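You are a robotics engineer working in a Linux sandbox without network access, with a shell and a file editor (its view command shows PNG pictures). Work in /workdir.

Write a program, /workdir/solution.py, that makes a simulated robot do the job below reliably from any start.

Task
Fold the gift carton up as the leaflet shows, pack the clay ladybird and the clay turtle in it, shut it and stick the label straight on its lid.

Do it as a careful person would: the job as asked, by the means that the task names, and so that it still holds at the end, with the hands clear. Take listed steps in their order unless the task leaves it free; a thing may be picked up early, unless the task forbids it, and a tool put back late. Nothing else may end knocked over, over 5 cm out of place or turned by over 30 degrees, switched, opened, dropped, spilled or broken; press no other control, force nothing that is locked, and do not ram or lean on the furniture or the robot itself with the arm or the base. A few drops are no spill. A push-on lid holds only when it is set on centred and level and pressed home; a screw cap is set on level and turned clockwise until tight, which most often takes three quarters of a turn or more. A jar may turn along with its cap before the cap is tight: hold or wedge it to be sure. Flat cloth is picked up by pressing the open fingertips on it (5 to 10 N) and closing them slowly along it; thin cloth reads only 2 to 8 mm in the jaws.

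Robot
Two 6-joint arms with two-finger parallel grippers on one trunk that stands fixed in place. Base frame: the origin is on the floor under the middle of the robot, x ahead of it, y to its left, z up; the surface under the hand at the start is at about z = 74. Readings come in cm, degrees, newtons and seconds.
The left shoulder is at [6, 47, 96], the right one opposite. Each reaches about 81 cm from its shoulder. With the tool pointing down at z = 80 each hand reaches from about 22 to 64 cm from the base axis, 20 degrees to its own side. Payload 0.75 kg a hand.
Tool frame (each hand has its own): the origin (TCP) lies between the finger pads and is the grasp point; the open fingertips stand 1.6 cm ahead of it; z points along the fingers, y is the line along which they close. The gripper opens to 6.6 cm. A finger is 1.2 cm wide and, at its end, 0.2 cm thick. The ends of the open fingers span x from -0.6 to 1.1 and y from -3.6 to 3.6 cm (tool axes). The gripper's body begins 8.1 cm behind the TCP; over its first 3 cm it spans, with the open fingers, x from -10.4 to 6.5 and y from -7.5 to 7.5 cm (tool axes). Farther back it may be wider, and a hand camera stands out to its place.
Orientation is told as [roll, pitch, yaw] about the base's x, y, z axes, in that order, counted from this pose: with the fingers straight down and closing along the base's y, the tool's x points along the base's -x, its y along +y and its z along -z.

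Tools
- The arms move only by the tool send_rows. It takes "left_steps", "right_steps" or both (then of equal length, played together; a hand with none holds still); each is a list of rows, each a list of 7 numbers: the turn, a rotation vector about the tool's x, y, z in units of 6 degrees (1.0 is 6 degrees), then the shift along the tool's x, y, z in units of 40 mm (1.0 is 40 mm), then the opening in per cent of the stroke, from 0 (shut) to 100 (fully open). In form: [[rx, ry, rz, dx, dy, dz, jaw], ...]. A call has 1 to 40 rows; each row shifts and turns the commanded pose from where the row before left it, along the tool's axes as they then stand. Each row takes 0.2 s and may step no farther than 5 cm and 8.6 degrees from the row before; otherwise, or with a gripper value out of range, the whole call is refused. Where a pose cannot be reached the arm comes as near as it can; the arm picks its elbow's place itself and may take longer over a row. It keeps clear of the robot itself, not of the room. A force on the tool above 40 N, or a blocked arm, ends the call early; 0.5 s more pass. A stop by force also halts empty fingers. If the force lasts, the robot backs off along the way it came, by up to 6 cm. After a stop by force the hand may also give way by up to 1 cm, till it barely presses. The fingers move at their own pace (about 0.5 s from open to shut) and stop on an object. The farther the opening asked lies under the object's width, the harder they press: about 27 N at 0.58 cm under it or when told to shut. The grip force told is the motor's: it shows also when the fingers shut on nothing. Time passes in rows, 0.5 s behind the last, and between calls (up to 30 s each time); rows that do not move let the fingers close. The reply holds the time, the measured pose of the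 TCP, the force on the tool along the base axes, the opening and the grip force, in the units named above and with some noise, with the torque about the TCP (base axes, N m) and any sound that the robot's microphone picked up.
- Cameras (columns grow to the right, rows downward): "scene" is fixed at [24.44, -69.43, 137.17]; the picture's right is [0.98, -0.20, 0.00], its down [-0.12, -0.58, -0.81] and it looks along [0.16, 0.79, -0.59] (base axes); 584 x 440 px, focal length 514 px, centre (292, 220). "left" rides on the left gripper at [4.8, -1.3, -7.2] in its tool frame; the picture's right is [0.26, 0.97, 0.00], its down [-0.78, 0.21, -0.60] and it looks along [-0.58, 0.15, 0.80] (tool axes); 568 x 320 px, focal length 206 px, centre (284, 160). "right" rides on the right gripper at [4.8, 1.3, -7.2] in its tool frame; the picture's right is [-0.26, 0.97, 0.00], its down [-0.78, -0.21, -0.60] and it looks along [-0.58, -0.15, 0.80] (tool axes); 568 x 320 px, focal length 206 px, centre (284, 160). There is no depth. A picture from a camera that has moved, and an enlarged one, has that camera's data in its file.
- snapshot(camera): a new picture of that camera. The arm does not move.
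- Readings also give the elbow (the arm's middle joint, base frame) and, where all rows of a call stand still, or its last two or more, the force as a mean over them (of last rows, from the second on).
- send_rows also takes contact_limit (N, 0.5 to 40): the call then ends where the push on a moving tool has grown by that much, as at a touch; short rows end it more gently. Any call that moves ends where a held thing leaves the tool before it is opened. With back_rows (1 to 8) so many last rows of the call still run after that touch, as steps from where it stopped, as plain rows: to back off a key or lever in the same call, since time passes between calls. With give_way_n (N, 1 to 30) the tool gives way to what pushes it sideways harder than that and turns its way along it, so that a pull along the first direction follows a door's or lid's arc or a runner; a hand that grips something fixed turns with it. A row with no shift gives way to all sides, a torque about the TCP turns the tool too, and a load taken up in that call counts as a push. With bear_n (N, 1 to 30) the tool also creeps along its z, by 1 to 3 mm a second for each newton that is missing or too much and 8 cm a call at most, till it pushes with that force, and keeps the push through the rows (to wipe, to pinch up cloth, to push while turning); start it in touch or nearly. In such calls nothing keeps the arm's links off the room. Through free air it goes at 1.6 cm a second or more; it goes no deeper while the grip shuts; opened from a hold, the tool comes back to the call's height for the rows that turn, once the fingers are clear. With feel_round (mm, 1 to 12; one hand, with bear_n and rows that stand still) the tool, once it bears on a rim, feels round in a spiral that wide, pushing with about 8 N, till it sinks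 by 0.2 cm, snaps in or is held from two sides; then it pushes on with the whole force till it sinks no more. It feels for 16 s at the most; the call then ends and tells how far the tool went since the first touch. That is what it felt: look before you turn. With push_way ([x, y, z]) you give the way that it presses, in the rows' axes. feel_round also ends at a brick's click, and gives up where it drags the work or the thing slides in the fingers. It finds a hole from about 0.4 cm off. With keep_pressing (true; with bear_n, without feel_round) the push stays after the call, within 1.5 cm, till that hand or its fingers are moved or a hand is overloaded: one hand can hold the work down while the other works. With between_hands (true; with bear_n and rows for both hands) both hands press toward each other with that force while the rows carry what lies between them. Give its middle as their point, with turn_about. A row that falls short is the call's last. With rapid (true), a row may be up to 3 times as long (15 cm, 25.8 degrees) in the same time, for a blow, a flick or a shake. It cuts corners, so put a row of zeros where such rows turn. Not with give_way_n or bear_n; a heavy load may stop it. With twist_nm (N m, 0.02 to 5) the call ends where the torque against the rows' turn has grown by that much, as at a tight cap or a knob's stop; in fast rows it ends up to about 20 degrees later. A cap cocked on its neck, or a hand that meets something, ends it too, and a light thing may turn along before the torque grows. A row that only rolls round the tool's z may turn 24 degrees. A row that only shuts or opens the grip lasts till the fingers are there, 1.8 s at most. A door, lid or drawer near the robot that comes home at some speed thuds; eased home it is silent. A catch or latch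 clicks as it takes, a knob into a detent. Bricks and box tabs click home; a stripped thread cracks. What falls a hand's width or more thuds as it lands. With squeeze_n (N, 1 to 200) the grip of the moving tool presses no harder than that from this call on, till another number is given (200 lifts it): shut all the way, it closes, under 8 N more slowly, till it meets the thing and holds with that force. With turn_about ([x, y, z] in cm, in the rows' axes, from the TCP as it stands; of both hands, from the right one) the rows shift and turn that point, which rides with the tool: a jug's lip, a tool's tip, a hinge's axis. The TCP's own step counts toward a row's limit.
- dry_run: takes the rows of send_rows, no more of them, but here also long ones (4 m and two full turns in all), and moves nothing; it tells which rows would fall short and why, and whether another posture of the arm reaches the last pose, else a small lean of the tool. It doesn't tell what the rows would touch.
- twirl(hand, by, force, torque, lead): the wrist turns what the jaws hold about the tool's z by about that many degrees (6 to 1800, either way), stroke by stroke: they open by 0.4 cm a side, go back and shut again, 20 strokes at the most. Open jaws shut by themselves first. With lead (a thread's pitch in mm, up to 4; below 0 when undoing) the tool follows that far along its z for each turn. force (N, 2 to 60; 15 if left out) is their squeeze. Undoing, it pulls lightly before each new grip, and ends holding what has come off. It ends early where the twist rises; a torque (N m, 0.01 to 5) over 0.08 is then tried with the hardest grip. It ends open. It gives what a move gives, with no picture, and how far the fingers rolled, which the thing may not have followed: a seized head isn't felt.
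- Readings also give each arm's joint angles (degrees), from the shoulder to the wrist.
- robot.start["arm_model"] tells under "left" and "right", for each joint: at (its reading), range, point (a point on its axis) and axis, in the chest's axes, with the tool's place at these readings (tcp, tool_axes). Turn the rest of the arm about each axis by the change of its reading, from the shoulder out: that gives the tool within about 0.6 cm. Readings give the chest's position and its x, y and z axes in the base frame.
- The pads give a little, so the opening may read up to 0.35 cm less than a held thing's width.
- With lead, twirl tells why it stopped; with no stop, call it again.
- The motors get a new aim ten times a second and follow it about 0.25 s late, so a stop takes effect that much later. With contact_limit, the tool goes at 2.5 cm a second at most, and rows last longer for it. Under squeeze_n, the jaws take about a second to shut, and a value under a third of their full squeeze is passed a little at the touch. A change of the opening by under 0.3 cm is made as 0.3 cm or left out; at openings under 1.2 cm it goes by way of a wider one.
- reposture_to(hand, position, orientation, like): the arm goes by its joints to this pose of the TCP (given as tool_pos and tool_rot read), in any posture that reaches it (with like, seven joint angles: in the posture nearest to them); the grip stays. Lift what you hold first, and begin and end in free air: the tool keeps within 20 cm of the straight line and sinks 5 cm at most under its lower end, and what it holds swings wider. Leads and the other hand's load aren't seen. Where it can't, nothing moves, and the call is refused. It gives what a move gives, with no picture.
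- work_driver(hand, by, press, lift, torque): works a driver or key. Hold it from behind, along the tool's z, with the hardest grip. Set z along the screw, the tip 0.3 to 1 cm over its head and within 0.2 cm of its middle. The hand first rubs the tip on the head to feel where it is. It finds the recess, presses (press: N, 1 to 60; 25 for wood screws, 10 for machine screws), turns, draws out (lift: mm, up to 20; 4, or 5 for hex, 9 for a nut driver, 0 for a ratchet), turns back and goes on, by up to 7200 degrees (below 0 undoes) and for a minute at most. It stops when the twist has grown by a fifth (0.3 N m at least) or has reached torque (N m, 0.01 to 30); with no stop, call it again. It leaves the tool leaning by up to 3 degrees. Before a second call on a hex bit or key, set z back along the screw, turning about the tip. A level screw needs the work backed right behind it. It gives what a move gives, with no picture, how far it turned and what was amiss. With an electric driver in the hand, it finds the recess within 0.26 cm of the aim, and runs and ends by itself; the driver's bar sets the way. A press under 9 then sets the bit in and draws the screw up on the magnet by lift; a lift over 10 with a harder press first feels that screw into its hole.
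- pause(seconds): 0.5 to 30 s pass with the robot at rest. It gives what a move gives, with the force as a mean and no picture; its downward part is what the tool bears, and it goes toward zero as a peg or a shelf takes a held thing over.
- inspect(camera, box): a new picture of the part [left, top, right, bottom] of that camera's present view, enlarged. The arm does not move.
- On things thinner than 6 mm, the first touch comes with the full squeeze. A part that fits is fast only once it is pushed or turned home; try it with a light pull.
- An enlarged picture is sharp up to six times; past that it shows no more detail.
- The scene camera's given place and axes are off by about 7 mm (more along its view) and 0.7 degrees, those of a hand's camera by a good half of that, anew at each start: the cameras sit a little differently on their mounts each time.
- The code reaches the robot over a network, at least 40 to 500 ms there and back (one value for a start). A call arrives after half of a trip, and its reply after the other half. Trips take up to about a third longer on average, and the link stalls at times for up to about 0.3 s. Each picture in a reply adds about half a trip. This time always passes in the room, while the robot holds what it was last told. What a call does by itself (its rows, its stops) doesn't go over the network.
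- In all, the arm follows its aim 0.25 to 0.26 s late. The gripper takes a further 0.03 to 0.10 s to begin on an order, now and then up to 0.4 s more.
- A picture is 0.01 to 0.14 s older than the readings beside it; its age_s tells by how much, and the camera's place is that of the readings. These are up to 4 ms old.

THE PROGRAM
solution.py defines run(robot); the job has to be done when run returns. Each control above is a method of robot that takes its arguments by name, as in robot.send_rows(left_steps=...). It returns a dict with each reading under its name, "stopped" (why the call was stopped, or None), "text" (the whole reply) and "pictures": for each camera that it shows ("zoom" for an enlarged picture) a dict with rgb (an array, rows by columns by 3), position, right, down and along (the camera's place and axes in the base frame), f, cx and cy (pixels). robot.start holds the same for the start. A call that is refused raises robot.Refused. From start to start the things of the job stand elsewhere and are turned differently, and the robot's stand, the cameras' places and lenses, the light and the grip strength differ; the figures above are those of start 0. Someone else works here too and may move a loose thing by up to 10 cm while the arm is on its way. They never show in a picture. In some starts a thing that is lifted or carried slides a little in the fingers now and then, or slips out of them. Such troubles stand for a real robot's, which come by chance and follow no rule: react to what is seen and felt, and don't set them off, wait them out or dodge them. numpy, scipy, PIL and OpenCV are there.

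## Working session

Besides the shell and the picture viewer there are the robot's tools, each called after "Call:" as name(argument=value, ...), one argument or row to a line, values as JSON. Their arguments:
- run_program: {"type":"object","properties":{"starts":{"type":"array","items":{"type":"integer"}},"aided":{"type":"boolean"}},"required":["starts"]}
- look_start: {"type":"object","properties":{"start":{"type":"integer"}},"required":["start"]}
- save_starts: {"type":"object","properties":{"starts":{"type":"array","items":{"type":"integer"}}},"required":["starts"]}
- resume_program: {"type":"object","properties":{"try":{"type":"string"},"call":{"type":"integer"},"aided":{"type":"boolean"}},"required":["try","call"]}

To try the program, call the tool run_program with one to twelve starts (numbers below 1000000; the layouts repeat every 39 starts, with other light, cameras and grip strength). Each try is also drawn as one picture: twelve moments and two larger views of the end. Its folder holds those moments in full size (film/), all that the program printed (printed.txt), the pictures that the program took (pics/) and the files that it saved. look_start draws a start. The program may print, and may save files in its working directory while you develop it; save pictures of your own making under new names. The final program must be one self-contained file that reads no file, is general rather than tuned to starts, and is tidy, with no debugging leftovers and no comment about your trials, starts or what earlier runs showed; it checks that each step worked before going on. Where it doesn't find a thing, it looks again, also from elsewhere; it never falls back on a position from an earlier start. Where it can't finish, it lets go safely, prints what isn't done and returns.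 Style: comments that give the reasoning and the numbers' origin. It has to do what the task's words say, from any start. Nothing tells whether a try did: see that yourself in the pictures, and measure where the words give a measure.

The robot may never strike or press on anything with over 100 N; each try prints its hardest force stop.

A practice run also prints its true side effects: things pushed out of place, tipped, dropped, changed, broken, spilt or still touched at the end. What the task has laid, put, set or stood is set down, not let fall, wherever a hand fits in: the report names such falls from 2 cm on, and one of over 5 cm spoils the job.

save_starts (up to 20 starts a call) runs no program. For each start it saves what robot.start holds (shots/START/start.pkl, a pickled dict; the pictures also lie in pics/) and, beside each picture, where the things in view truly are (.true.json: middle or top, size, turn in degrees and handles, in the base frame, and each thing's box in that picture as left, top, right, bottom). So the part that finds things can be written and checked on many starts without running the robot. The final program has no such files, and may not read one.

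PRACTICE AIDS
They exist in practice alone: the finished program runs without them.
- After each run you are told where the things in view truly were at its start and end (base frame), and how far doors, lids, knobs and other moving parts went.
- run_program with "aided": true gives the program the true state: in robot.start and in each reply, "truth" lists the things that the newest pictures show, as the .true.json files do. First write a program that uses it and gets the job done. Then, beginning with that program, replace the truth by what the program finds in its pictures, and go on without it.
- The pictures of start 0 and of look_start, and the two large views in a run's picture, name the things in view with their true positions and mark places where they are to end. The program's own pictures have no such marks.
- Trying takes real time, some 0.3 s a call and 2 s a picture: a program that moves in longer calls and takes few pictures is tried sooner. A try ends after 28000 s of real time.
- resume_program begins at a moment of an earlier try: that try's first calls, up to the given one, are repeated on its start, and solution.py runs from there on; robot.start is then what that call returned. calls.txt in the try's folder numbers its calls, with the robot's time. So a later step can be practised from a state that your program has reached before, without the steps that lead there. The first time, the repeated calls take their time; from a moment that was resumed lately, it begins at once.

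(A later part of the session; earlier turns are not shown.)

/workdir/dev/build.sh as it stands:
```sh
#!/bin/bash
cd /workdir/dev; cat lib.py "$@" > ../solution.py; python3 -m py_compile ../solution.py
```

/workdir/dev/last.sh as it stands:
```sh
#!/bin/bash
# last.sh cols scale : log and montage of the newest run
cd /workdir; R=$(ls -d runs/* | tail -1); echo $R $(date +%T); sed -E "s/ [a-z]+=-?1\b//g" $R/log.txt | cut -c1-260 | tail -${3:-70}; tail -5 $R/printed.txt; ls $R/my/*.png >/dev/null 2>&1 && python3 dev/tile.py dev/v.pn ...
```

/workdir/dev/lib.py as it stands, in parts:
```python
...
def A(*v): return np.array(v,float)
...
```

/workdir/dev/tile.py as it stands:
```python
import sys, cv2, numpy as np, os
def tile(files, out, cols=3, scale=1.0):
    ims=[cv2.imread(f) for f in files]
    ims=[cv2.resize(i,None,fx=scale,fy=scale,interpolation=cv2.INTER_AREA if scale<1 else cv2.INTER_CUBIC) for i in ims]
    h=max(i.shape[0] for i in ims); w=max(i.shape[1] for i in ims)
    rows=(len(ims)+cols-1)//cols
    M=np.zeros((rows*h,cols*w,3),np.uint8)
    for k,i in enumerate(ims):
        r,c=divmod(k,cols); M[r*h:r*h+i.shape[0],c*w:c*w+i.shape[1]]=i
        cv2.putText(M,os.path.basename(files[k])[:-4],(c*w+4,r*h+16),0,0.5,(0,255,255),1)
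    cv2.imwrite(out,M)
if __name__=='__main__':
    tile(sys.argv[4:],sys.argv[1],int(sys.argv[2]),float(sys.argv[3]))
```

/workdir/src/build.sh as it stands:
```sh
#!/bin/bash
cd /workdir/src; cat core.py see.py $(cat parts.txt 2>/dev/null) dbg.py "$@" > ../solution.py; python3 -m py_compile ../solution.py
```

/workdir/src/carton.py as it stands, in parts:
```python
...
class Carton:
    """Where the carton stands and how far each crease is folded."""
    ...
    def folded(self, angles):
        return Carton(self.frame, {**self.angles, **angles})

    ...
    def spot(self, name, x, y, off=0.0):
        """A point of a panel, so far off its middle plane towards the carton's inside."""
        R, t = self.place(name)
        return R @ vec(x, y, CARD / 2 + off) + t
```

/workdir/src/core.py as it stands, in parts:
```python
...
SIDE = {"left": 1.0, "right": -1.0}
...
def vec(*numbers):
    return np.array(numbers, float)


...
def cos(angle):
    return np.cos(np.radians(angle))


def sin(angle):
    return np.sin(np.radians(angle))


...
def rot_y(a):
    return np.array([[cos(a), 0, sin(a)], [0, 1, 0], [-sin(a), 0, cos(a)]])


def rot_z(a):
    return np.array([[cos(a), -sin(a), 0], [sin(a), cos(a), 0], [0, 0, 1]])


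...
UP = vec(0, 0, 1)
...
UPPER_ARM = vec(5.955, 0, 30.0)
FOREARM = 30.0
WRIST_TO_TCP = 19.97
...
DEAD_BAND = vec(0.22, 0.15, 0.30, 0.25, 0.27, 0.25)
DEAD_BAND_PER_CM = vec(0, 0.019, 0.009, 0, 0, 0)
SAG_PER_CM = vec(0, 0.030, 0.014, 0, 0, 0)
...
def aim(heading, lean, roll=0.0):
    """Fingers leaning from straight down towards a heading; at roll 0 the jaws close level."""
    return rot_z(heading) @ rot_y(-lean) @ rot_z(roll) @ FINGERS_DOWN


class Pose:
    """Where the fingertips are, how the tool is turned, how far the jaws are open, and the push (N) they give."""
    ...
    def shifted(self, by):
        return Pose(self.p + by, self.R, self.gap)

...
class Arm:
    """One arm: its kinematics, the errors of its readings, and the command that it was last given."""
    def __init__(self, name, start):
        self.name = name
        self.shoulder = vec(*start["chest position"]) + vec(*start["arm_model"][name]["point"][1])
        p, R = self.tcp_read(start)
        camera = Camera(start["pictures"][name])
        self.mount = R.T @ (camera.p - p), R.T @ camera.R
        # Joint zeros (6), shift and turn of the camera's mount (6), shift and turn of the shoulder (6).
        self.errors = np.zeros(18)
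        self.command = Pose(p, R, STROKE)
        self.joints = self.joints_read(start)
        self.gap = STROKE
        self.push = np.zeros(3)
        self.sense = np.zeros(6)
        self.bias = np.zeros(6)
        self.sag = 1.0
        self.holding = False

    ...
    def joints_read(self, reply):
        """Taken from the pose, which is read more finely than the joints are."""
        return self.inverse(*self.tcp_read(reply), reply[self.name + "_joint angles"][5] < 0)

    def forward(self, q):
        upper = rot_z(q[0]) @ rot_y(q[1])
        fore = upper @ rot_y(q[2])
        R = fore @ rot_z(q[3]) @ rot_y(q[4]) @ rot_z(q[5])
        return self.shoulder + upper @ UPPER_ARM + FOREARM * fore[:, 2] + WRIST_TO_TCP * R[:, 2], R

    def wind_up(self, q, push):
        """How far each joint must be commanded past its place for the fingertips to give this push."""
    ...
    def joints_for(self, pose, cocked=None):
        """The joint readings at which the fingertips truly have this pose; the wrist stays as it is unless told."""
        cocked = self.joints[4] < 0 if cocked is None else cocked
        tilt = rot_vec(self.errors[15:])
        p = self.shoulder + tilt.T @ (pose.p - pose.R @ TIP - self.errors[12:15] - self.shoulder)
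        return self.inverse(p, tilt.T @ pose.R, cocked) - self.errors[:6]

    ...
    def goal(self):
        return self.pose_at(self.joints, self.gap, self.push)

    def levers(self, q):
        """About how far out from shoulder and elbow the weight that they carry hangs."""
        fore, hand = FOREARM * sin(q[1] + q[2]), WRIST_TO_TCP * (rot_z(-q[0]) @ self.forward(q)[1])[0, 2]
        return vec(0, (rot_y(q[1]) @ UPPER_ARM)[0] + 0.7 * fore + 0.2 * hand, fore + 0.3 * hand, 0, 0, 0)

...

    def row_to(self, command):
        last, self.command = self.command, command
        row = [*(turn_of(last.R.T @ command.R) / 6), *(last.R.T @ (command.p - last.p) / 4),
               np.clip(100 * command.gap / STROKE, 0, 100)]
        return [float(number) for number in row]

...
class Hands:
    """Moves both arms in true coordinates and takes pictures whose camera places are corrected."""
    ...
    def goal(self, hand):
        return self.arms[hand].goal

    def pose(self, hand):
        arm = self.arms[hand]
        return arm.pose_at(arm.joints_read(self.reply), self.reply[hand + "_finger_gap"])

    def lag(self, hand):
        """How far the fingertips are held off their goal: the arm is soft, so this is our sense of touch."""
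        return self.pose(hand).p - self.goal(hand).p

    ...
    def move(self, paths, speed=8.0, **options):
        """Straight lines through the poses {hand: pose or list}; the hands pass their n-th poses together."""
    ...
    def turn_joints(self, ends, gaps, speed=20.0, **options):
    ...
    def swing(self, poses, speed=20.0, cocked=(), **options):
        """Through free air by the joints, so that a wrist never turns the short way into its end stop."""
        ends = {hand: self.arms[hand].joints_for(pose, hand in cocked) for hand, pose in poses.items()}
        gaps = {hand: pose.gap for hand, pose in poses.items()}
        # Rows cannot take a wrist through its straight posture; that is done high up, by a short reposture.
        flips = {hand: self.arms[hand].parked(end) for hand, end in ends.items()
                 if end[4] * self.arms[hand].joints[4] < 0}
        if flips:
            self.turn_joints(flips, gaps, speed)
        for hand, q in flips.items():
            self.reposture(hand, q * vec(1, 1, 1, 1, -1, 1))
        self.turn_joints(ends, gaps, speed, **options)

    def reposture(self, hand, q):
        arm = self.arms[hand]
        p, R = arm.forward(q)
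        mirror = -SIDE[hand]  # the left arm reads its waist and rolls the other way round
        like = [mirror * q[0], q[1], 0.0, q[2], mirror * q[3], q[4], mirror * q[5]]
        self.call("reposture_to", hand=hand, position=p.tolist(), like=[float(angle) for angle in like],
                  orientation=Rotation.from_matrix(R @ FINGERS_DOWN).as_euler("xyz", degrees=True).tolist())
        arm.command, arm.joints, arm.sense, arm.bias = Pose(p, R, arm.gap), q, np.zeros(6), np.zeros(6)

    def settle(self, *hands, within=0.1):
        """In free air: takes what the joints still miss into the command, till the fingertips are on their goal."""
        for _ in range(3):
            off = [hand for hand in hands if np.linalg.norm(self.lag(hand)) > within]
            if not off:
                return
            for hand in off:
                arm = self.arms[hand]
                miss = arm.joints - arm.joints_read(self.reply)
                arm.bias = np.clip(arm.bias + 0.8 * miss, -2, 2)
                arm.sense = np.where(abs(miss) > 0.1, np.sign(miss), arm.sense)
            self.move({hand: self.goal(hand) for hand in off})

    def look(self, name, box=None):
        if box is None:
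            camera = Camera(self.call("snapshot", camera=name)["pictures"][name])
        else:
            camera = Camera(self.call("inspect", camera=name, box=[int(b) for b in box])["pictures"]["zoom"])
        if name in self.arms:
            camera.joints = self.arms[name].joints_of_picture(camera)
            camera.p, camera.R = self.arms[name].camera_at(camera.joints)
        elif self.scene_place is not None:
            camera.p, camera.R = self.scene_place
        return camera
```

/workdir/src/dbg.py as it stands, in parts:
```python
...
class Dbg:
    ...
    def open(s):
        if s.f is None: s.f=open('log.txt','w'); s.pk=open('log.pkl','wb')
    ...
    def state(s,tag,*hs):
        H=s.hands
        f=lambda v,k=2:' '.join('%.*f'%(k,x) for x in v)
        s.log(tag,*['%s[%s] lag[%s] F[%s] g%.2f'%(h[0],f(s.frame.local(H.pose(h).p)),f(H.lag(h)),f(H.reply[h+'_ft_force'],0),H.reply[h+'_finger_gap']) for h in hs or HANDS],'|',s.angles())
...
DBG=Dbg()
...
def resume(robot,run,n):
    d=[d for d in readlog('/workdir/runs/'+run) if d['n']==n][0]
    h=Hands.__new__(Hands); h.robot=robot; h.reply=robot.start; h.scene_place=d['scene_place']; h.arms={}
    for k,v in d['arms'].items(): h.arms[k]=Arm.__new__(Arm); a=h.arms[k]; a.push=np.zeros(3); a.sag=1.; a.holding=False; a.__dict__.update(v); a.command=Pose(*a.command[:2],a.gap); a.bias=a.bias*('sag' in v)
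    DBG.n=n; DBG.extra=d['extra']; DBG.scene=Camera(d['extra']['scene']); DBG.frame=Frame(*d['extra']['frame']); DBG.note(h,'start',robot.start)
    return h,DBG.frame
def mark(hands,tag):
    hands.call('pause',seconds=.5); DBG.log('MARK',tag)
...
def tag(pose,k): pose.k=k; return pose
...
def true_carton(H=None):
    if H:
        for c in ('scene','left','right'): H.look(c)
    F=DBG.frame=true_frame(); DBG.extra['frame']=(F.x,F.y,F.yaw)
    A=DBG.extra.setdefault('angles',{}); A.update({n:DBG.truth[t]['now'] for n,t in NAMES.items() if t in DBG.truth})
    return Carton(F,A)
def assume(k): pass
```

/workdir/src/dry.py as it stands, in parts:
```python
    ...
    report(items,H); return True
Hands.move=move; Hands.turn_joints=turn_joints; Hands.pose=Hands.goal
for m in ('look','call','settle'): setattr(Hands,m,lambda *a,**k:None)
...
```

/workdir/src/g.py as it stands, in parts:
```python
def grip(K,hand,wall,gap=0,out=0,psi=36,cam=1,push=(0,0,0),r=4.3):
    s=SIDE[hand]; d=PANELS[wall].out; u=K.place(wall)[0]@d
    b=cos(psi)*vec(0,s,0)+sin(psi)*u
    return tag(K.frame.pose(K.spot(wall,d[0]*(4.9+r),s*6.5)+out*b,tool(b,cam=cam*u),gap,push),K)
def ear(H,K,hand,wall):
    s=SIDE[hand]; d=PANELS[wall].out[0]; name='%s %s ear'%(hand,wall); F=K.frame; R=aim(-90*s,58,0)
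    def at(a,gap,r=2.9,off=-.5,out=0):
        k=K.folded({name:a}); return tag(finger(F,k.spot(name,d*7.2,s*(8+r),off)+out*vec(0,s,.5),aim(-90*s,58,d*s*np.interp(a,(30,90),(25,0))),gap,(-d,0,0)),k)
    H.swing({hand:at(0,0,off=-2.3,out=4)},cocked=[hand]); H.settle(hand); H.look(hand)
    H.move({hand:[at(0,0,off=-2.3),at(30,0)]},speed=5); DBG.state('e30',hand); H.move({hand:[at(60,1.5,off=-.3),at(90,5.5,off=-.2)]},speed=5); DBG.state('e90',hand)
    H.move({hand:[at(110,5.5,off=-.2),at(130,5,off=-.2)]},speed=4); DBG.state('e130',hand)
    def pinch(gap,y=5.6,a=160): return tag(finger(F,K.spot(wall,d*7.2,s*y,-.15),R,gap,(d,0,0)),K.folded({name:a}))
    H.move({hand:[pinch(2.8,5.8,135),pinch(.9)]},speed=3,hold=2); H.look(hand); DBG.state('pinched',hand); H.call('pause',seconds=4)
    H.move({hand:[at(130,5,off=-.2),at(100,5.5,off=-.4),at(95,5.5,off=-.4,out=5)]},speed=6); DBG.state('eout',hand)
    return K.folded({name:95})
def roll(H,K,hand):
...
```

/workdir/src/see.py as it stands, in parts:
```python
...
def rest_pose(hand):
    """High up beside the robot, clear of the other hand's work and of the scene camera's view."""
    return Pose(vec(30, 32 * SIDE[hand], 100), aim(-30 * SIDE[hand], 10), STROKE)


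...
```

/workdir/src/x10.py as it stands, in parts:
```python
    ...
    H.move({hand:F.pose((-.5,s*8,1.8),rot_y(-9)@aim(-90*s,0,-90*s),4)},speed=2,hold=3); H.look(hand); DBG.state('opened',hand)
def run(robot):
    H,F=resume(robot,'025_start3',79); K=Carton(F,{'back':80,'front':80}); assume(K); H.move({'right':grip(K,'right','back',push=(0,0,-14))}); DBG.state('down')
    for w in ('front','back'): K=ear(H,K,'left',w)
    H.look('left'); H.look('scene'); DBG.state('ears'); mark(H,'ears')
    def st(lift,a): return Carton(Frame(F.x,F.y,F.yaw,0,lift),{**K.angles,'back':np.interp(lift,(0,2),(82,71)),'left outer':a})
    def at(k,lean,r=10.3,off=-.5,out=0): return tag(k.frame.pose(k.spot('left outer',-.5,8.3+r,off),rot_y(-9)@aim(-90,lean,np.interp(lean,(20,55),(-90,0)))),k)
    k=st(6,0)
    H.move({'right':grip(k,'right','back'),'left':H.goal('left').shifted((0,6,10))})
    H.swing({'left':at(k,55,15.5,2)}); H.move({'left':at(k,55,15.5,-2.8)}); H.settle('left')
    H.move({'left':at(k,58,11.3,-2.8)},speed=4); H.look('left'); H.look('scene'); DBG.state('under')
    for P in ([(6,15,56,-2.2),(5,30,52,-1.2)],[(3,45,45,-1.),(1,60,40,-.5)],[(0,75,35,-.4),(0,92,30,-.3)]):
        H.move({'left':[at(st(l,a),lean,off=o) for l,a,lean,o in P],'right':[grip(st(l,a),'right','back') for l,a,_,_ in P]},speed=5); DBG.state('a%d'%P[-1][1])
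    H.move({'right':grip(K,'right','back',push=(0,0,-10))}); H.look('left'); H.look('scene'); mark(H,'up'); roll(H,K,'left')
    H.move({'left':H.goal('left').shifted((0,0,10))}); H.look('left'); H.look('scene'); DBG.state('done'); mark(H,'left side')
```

```bash
cd /workdir; dev/last.sh 4 0.6
```

```text
runs/030_start3 11:22:42
80 down l[-5.20 12.70 9.18] lag[-0.23 -0.01 -0.03] F[7 -5 -7] g4.96 r[5.51 -7.13 4.27] lag[-0.12 -0.63 -0.12] F[-10 -2 30] g0.22 | bw=82 rbe=4 C-0.2,-0.2,0.2 y1 t0
84 e30 l[-4.67 10.47 2.43] lag[-0.37 -0.30 -0.16] F[-7 3 4] g0.00 | bw=83 lfe=29 rbe=4 C-0.3,-0.3,0.3 y3 t1
85 e90 l[-5.23 8.32 2.82] lag[-0.04 0.12 -0.10] F[6 -2 -9] g5.51 | bw=83 fw=83 lfe=83 rbe=4 row=2 C-0.3,-0.3,0.4 y3 t2
86 e130 l[-5.28 6.27 2.81] lag[0.21 -0.02 -0.01] F[-3 4 4] g4.92 | bw=81 fw=76 lfe=111 rbe=6 row=2 C-0.5,-0.5,0.2 y4 t0
87 !! ['stopped in row 7 (left hand): the held thing left the tool; the commanded pose is now the measured one']
89 pinched l[-5.06 5.42 2.76] lag[-0.06 -0.18 0.37] F[3 -0 -10] g0.85 | bw=86 fw=92 lfe=168 rbe=6 row=2 C-0.2,-0.5,0.4 y3 t3
91 eout l[-5.01 12.83 6.14] lag[0.16 -0.32 0.71] F[5 -4 -8] g5.55 | bw=82 lfe=100 rbe=6 row=2 C-0.2,-0.5,0.2 y4 t0
97 e30 l[4.43 10.92 2.81] lag[0.13 0.16 0.21] F[9 -3 -8] g0.00 | bw=82 lbe=8 rbe=6 row=2 C-0.3,-0.6,0.2 y4 t0
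98 e90 l[5.94 8.99 3.09] lag[0.74 0.80 0.17] F[-6 8 6] g5.51 | bw=82 lbe=31 rbe=10 C-0.7,-0.9,0.2 y7 t0
99 e130 l[6.70 7.48 2.96] lag[1.20 1.21 0.13] F[-6 10 6] g5.00 | bw=82 lbe=34 rbe=10 C-0.7,-1.0,0.2 y8 t0
101 pinched l[5.90 6.46 2.54] lag[0.89 0.87 0.15] F[-8 8 5] g0.93 | bw=82 lbe=18 lfe=100 llw=2 rbe=10 C-0.7,-1.0,0.2 y7 t0
103 eout l[5.23 13.29 5.67] lag[0.05 0.15 0.25] F[8 -4 -8] g5.51 | bw=81 lbe=14 llw=3 rbe=13 rlw=2 C-1.0,-1.3,0.2 y10 t0
105 ears l[5.23 13.29 5.67] lag[0.05 0.15 0.25] F[8 -4 -8] g5.51 r[5.67 -7.29 4.18] lag[0.04 -0.79 -0.21] F[-3 -0 21] g0.30 | bw=81 lbe=14 llw=3 rbe=13 rlw=2 C-0.9,-1.3,0.2 y9 t0
106 MARK ears
117 under l[-0.48 19.53 3.34] lag[0.03 -0.07 -0.01] F[-5 2 6] g0.00 r[6.73 -6.35 11.94] lag[0.43 0.16 1.72] F[2 2 -4] g0.18 | bw=70 lbe=14 rbe=5 rlw=2 C0.9,0.9,7.9 y-1 t5
118 a30 l[-0.39 17.92 9.36] lag[0.11 0.10 0.10] F[-0 2 -8] g0.00 r[7.00 -6.53 10.52] lag[0.70 -0.02 1.31] F[-4 -3 4] g0.22 | bw=72 lbe=14 lfe=99 liw=14 low=7 lwt=20 rbe=8 rlw=2 C0.9,0.8,7.2 y0 t5
119 a60 l[-0.32 13.98 9.90] lag[0.18 0.10 0.08] F[-6 6 2] g0.00 r[6.25 -6.56 6.17] lag[0.35 -0.05 0.84] F[5 1 -1] g0.22 | bw=71 lbe=15 lfe=99 liw=12 llw=3 low=7 lwt=81 rbe=7 rlw=2 row=2 C0.6,1.0,2.3 y0 t9
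120 a92 l[-0.61 8.10 10.47] lag[-0.10 -0.14 0.02] F[-6 6 0] g0.00 r[5.89 -6.31 5.35] lag[0.39 0.19 0.94] F[12 7 -8] g0.18 | bw=80 lbe=14 lfe=99 llw=3 rbe=6 rlw=2 row=3 C0.6,1.2,1.7 y-1 t7
124 MARK up
125 phi45 l[-0.45 5.65 9.60] lag[0.01 -0.10 0.10] F[-7 8 0] g1.96 | bw=83 fw=80 lbe=14 lfe=99 llw=3 rbe=6 rlw=2 row=2 C-0.1,0.1,0.4 y2 t2
126 phi90 l[-0.46 6.51 6.48] lag[0.00 -0.05 0.21] F[-6 10 2] g6.59 | bw=83 fw=80 lbe=14 lfe=99 llw=3 rbe=6 rlw=2 row=2 C-0.1,0.1,0.4 y2 t2
127 phi130 l[-0.40 7.25 3.79] lag[0.10 -0.18 0.23] F[-5 7 2] g6.59 | bw=83 fw=80 lbe=14 lfe=99 llw=3 lwt=43 rbe=6 rlw=2 row=2 C-0.1,0.1,0.4 y2 t2
129 pinch4.0 l[-0.36 6.39 2.43] lag[0.14 -0.11 0.13] F[-6 8 3] g4.00 | bw=83 fw=80 lbe=14 lfe=99 llw=3 lwt=43 rbe=6 rlw=2 row=2 C-0.1,0.0,0.4 y2 t2
129 0.0
130 pinch2.5 l[-0.41 7.26 1.89] lag[0.09 0.01 0.09] F[8 -11 -5] g2.52 | bw=83 fw=80 lbe=14 lfe=99 lwt=43 rbe=6 rlw=2 row=2 C-0.1,0.0,0.4 y2 t2
130 0.0
131 pinch1.6 l[-0.43 7.66 1.89] lag[0.07 -0.04 0.09] F[8 -11 -5] g1.55 | bw=83 fw=80 lbe=14 lfe=99 lwt=43 rbe=6 rlw=2 row=2 C-0.1,0.0,0.4 y2 t1
131 0.1
132 pinch1.1 l[-0.49 7.90 1.96] lag[0.01 -0.05 0.16] F[9 -11 -6] g1.07 | bw=83 fw=80 lbe=14 lfe=95 lwt=43 rbe=6 rlw=2 row=2 C-0.1,0.0,0.4 y2 t1
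132 0.0
133 pinch0.7 l[-0.52 8.10 2.01] lag[-0.02 -0.05 0.21] F[6 -10 -5] g0.70 | bw=83 fw=79 lbe=14 lfe=88 lwt=43 rbe=6 rlw=2 row=2 C-0.1,0.0,0.4 y2 t1
133 0.1
134 pinch0.0 l[-0.47 8.25 2.02] lag[0.03 -0.25 0.22] F[8 -12 1] g0.15 | bw=83 fw=79 lbe=14 lfe=84 llw=3 lwt=43 rbe=6 rlw=2 C-0.1,0.0,0.4 y2 t1
134 22.2
136 opened l[-0.38 7.87 1.88] lag[0.12 -0.13 0.08] F[-6 9 2] g4.00 | bw=83 fw=79 lbe=14 lfe=84 lwt=43 rbe=6 rlw=2 C-0.1,0.0,0.3 y2 t1
139 done l[-0.54 7.80 12.02] lag[-0.04 -0.20 0.22] F[1 -1 -6] g4.00 r[5.59 -6.94 4.22] lag[-0.05 -0.44 -0.17] F[-2 -0 15] g0.22 | bw=82 lbe=14 lfe=84 llw=3 rbe=6 rlw=2 C-0.1,0.0,0.3 y2 t1
140 MARK left side
```

```bash
cd /workdir/src
python3 - <<'E'
s=open('core.py').read()
s=s.replace('''        self.bias = np.zeros(6)
        self.sag = 1.0
''','''        # For each joint: how much of the usual friction and sag it has, and a steady miss; and their covariance.
        self.habits = np.tile(vec(1, 0.7, 0), (6, 1))
        self.doubts = np.tile(np.diag(vec(0.3, 0.7, 0.12) ** 2), (6, 1, 1))
''')
a=s.index("    def levers(self"); b=s.index("    def row_to(self")
s=s[:a]+'''    def lag_terms(self):
        """For each joint, what friction, sag and a steady miss would each ask to be added to its command."""
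        q = self.joints
        fore, hand = FOREARM * sin(q[1] + q[2]), WRIST_TO_TCP * (rot_z(-q[0]) @ self.forward(q)[1])[0, 2]
        levers = vec(0, (rot_y(q[1]) @ UPPER_ARM)[0] + 0.7 * fore + 0.2 * hand, fore + 0.3 * hand, 0, 0, 0)
        return np.c_[(DEAD_BAND + DEAD_BAND_PER_CM * abs(levers)) * self.sense, -SAG_PER_CM * levers, np.ones(6)]

    def learn(self, reply):
        """After a move in free air: a Kalman step on the habits. A joint's rest scatters by 0.2 degrees."""
        misses = np.clip(self.joints - self.joints_read(reply), -1.5, 1.5)
        for terms, miss, habit, doubt in zip(self.lag_terms(), misses, self.habits, self.doubts):
            gain = doubt @ terms / (terms @ doubt @ terms + 0.2 ** 2)
            habit += gain * miss
            doubt -= 0.8 * np.outer(gain, terms @ doubt)

    def command_for(self, q, gap, push):
        """Takes the next goal. Each joint is led by its dead band in the sense that it moves, and held up."""
        self.sense = np.clip(self.sense + (q - self.joints) / 0.08, -1, 1)
        self.joints, self.gap, self.push = q, gap, push
        return Pose(*self.forward(q + (self.lag_terms() * self.habits).sum(1) + self.wind_up(q, push)), gap)

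'''+s[b:]
s=s.replace("arm.command, arm.joints, arm.sense, arm.bias = Pose(p, R, arm.gap), q, np.zeros(6), np.zeros(6)","arm.command, arm.joints, arm.sense = Pose(p, R, arm.gap), q, np.zeros(6)")
s=s.replace("        self.turn_joints(ends, gaps, speed, **options)\n","        self.turn_joints(ends, gaps, speed, **options)\n        for hand in poses:\n            self.arms[hand].learn(self.reply)\n")
a=s.index("    def settle(self"); b=s.index("    def look(self")
s=s[:a]+'''    def settle(self, *hands, within=0.2):
        """In free air: learns from what the joints still miss, till the fingertips are on their goal."""
        for _ in range(2):
            off = [hand for hand in hands if np.linalg.norm(self.lag(hand)) > within]
            for hand in off:
                self.arms[hand].learn(self.reply)
            if off:
                self.move({hand: self.goal(hand) for hand in off})

'''+s[b:]
open('core.py','w').write(s)
s=open('dbg.py').read()
s=s.replace("a.sag=1.; ","a.habits=np.tile(vec(1,1 if k=='left' else .5,0),(6,1)); a.doubts=np.tile(np.diag(vec(.2,.4,.1)**2),(6,1,1)); ").replace("; a.bias=a.bias*('sag' in v)","")
open('dbg.py','w').write(s)
s=open('dry.py').read()
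s=s.replace("Hands.move=move;","Arm.learn=lambda *a:None; Hands.move=move;")
open('dry.py','w').write(s)
s=open('g.py').read()
s+='''def hold(H,K,hand,y,x=0):
    s=SIDE[hand]; F=K.frame; A=H.arms[hand]
    for lean in range(25,55,3):
        R=rot_y(-8)@aim(-90*s,lean,-90*s)
        if A.joints_for(F.pose((x,y,.4),R),False)[2]>70: break
    H.swing({hand:F.pose(vec(x,y,.4)-R[:,2]*4+6*UP,R)})
    H.move({hand:[F.pose((x,y,1.5),R),F.pose((x,y,.4),R),F.pose((x,y,.4),R,0,(0,0,-22))]},speed=6); DBG.state('hold%d'%lean,hand)
def let_go(H,hand):
    g=H.goal(hand); H.move({hand:[g.shifted(0*UP),g.shifted(8*UP-3*g.R[:,2])]})
'''
s=s.replace("H.swing({hand:at(0,0,off=-2.3,out=4)},cocked=[hand]);","H.swing({hand:at(0,0,off=-2.3,out=5).shifted(3*UP)},cocked=[hand]); H.move({hand:at(0,0,off=-2.3,out=3)});")
s=s.replace("at(30,0)]},speed=5); DBG.state('e30',hand); H.move({hand:[at(60,1.5,off=-.3),at(90,5.5,off=-.2)]","at(30,0),at(55,1,3.4,0)]},speed=5); DBG.state('e55',hand); H.move({hand:[at(70,3,3.3,0),at(90,5.5,3.1,-.2)]")
open('g.py','w').write(s)
open('x11.py','w').write(s+'''def run(robot):
    H,F=resume(robot,'025_start3',79); K=Carton(F,{'back':80,'front':80}); assume(K)
    H.move({'right':[grip(K,'right','back'),grip(K,'right','back',4),grip(K,'right','back',4,9)]})
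    hold(H,K,'right',2); K=true_carton(H)
    for w in ('front','back'): K=ear(H,K,'left',w)
    let_go(H,'right'); H.swing({'right':rest_pose('right')}); hold(H,K,'left',-2); K=true_carton(H)
    for w in ('back','front'): K=ear(H,K,'right',w)
    let_go(H,'left'); hold(H,K,'left',4.5); K=true_carton(H); F=K.frame; DBG.state('ears'); mark(H,'ears')
    s=-1; h='right'; X=-2.6
    def R(lean): return rot_y(-9)@aim(-90*s,lean,-90*s)
    def at(a,b,lean,r=20.7,off=0,push=0,down=0):
        k=K.folded({h+' outer':a,h+' rim':b/2,h+' inner':b/2}); return tag(F.pose(k.spot(h+' inner',X,s*r,off),R(lean),0,(0,-s*push*cos(a+b/2),-push*sin(a+b/2)-down)),k)
    H.move({h:H.goal(h).shifted((0,0,8))}); H.swing({h:at(0,0,42,21.8,5)}); H.move({h:at(0,0,42,21.8,1.2)}); H.settle(h)
    H.move({h:[at(0,0,42,21.6),at(0,0,42,down=1),at(0,0,42,push=3.5,down=2)]},speed=2); H.look('left'); H.look('scene'); DBG.state('touch',h)
    for a in (4,10,18,28): H.move({h:at(a,min(a,20),42,push=3.5)},speed=3); DBG.state('a%d'%a,h)
    for p in ((25,15,42,20.7,-1.5),(35,15,42,19.5,-.8),(50,15,40,18.6,-.5),(70,15,32,18.4,-.4),(90,15,24,18.6,-.3)): H.move({h:at(*p)},speed=4); DBG.state(str(p[0]),h)
    H.look(h); mark(H,'up'); roll(H,K,h)
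    H.move({h:H.goal(h).shifted((0,0,10))}); true_carton(H); DBG.state('done'); mark(H,'right side')
''')
E
python3 dry.py x11.py 0,0 | cut -c1-200;python3 dry.py x11.py -5.5,0 | cut -c1-200 | head -0; ./build.sh x11.py
```

```text
1 L38 r.rail/right wing 0.4, r.cam/right wing 0.1, r.d405/feeder -1.3, r.d405/label 0.4
8 L10<40 l.f+/left front ear -0.3
10 L13<40 l.f-/front -0.5, l.f-/left front ear -0.5
15 L10<40 l.f-/left back ear -0.3
16 L11<40 l.rail/left wing 0.5
17 L13<40 l.f+/back -0.5, l.f+/left back ear -0.5, l.f+/left wing -0.8, l.rail/left wing -0.0, l.d405/left wing 0.7
18 L14<40 l.rail/left wing 0.5
23 L33<41 l.rail/left front ear -0.0
24 L9<42 l.rail/left front ear -0.0
25 L9<42 l.rail/left front ear -0.0, r.rail/feeder 0.6, r.cam/feeder 0.3
26 L9<42 l.rail/left front ear -0.0, r.rail/feeder -0.5, r.cam/feeder -0.4, r.wrist/feeder -0.2
27 L10<42 l.rail/left front ear -0.0, r.wrist/feeder -0.0, r.f+/right back ear -0.3
28 L10<42 l.rail/left front ear -0.0
29 L11<42 l.rail/left front ear -0.0, r.rail/right wing 0.5
30 L13<42 l.rail/left front ear -0.0, r.f-/back -0.5, r.f-/right back ear -0.5, r.f-/right wing -0.8, r.rail/right wing -0.0, r.d405/right wing 0.7
31 L14<42 l.rail/left front ear -0.0, r.rail/right wing 0.5
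32 L9<42 l.rail/left front ear -0.0
33 L9<42 l.rail/left front ear -0.0
34 L10<42 l.rail/left front ear -0.0
35 L10<42 l.rail/left front ear -0.0
36 L11<42 l.rail/left front ear -0.0
37 L13<42 l.rail/left front ear -0.0, r.f+/front -0.5, r.f+/right front ear -0.5
38 L14<42 l.rail/left front ear -0.0
39 L35<43 l.rail/left front ear -0.0
41 L33<43 l.f-/left front ear -1.1, l.f-/left back ear -0.6
42 L48 l.f-/left front ear -1.1, l.f-/left back ear -0.6
43 L48 l.f-/left front ear -1.1, l.f-/left back ear -0.6
44 L48 l.f-/left front ear -1.1, l.f-/left back ear -0.6
45 L48 l.f-/left front ear -1.1, l.f-/left back ear -0.6, r.cam/feeder 0.6, r.cam/label 0.0
46 L49 l.f-/left front ear -1.1, l.f-/left back ear -0.6, r.cam/feeder 0.6, r.cam/label -0.3
47 L50 l.f-/left front ear -1.1, l.f-/left back ear -0.6, r.cam/feeder 0.6
48 L50 l.f-/left front ear -1.1, l.f-/left back ear -0.6
49 L50 l.f-/left front ear -1.1, l.f-/left back ear -0.6
50 L50 l.f-/left front ear -1.1, l.f-/left back ear -0.6
51 L51 l.f-/left front ear -1.1, l.f-/left back ear -0.6
52 L51 l.f-/left front ear -1.1, l.f-/left back ear -0.6
53 L51 l.f-/left front ear -1.1, l.f-/left back ear -0.6
54 L51 l.f-/left front ear -1.1, l.f-/left back ear -0.6, r JUMP [  42.   18.  114.   45.   26. -178.], r UNREACH [  42.   18.  114.   45.   26. -178.]
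55 L51 l.f-/left front ear -1.1, l.f-/left back ear -0.6
56 L21<52 l.f-/left front ear -1.1, l.f-/left back ear -0.6
57 L21<52 l.f-/left front ear -1.1, l.f-/left back ear -0.6
58 L21<52 l.f-/left front ear -1.1, l.f-/left back ear -0.6
59 L25<52 l.f-/left front ear -1.1, l.f-/left back ear -0.6, l.rail/r.rail 0.6
60 L25<52 l.f-/left front ear -1.1, l.f-/left back ear -0.6, l.rail/r.rail 1.2
61 L25<52 l.f-/left front ear -1.1, l.f-/left back ear -0.6
62 L25<52 l.f-/left front ear -1.1, l.f-/left back ear -0.6
63 L25<52 l.f-/left front ear -1.1, l.f-/left back ear -0.6, r.f-/right front ear -0.3, r.f-/right inner -0.3
64 L25<52 l.f-/left front ear -1.1, l.f-/left back ear -0.6, r.f-/right front ear -0.8, r.f-/right outer -0.3, r.f-/right rim -0.9, r.f-/right inner -0.9
65 L26<52 l.f-/left front ear -1.1, l.f-/left back ear -0.6
66 L53 l.f-/left front ear -1.1, l.f-/left back ear -0.6
```

```bash
cd /workdir; ls; ls src dev; wc -l src/*.py
```

```text
__pycache__
dev
pics
runs
shots
solution.py
src
start0
dev:
a1.py
a2.py
a3.py
a4.py
a5.py
build.sh
e1.py
e2.py
e3.py
env.py
fit1.pkl
kin.py
last.sh
lay.pkl
lib.py
m0.png
m1.png
m2.png
m3.png
mont.py
rect.py
tile.py
trk.py
trk2.py
v.png
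vis.py

src:
build.sh
carton.py
core.py
dbg.py
dry.py
env.py
g.py
geo.py
parts.txt
see.py
x1.py
x10.py
x11.py
x2.py
x3.py
x4.py
x5.py
x5_wedge.py
x6.py
x7.py
x8.py
x9.py
   75 src/carton.py
  390 src/core.py
   77 src/dbg.py
   56 src/dry.py
    3 src/env.py
   35 src/g.py
   74 src/geo.py
  263 src/see.py
    6 src/x1.py
   40 src/x10.py
   53 src/x11.py
   29 src/x2.py
   15 src/x3.py
   20 src/x4.py
   16 src/x5.py
   16 src/x5_wedge.py
   17 src/x6.py
   33 src/x7.py
   46 src/x8.py
   28 src/x9.py
 1292 total
```

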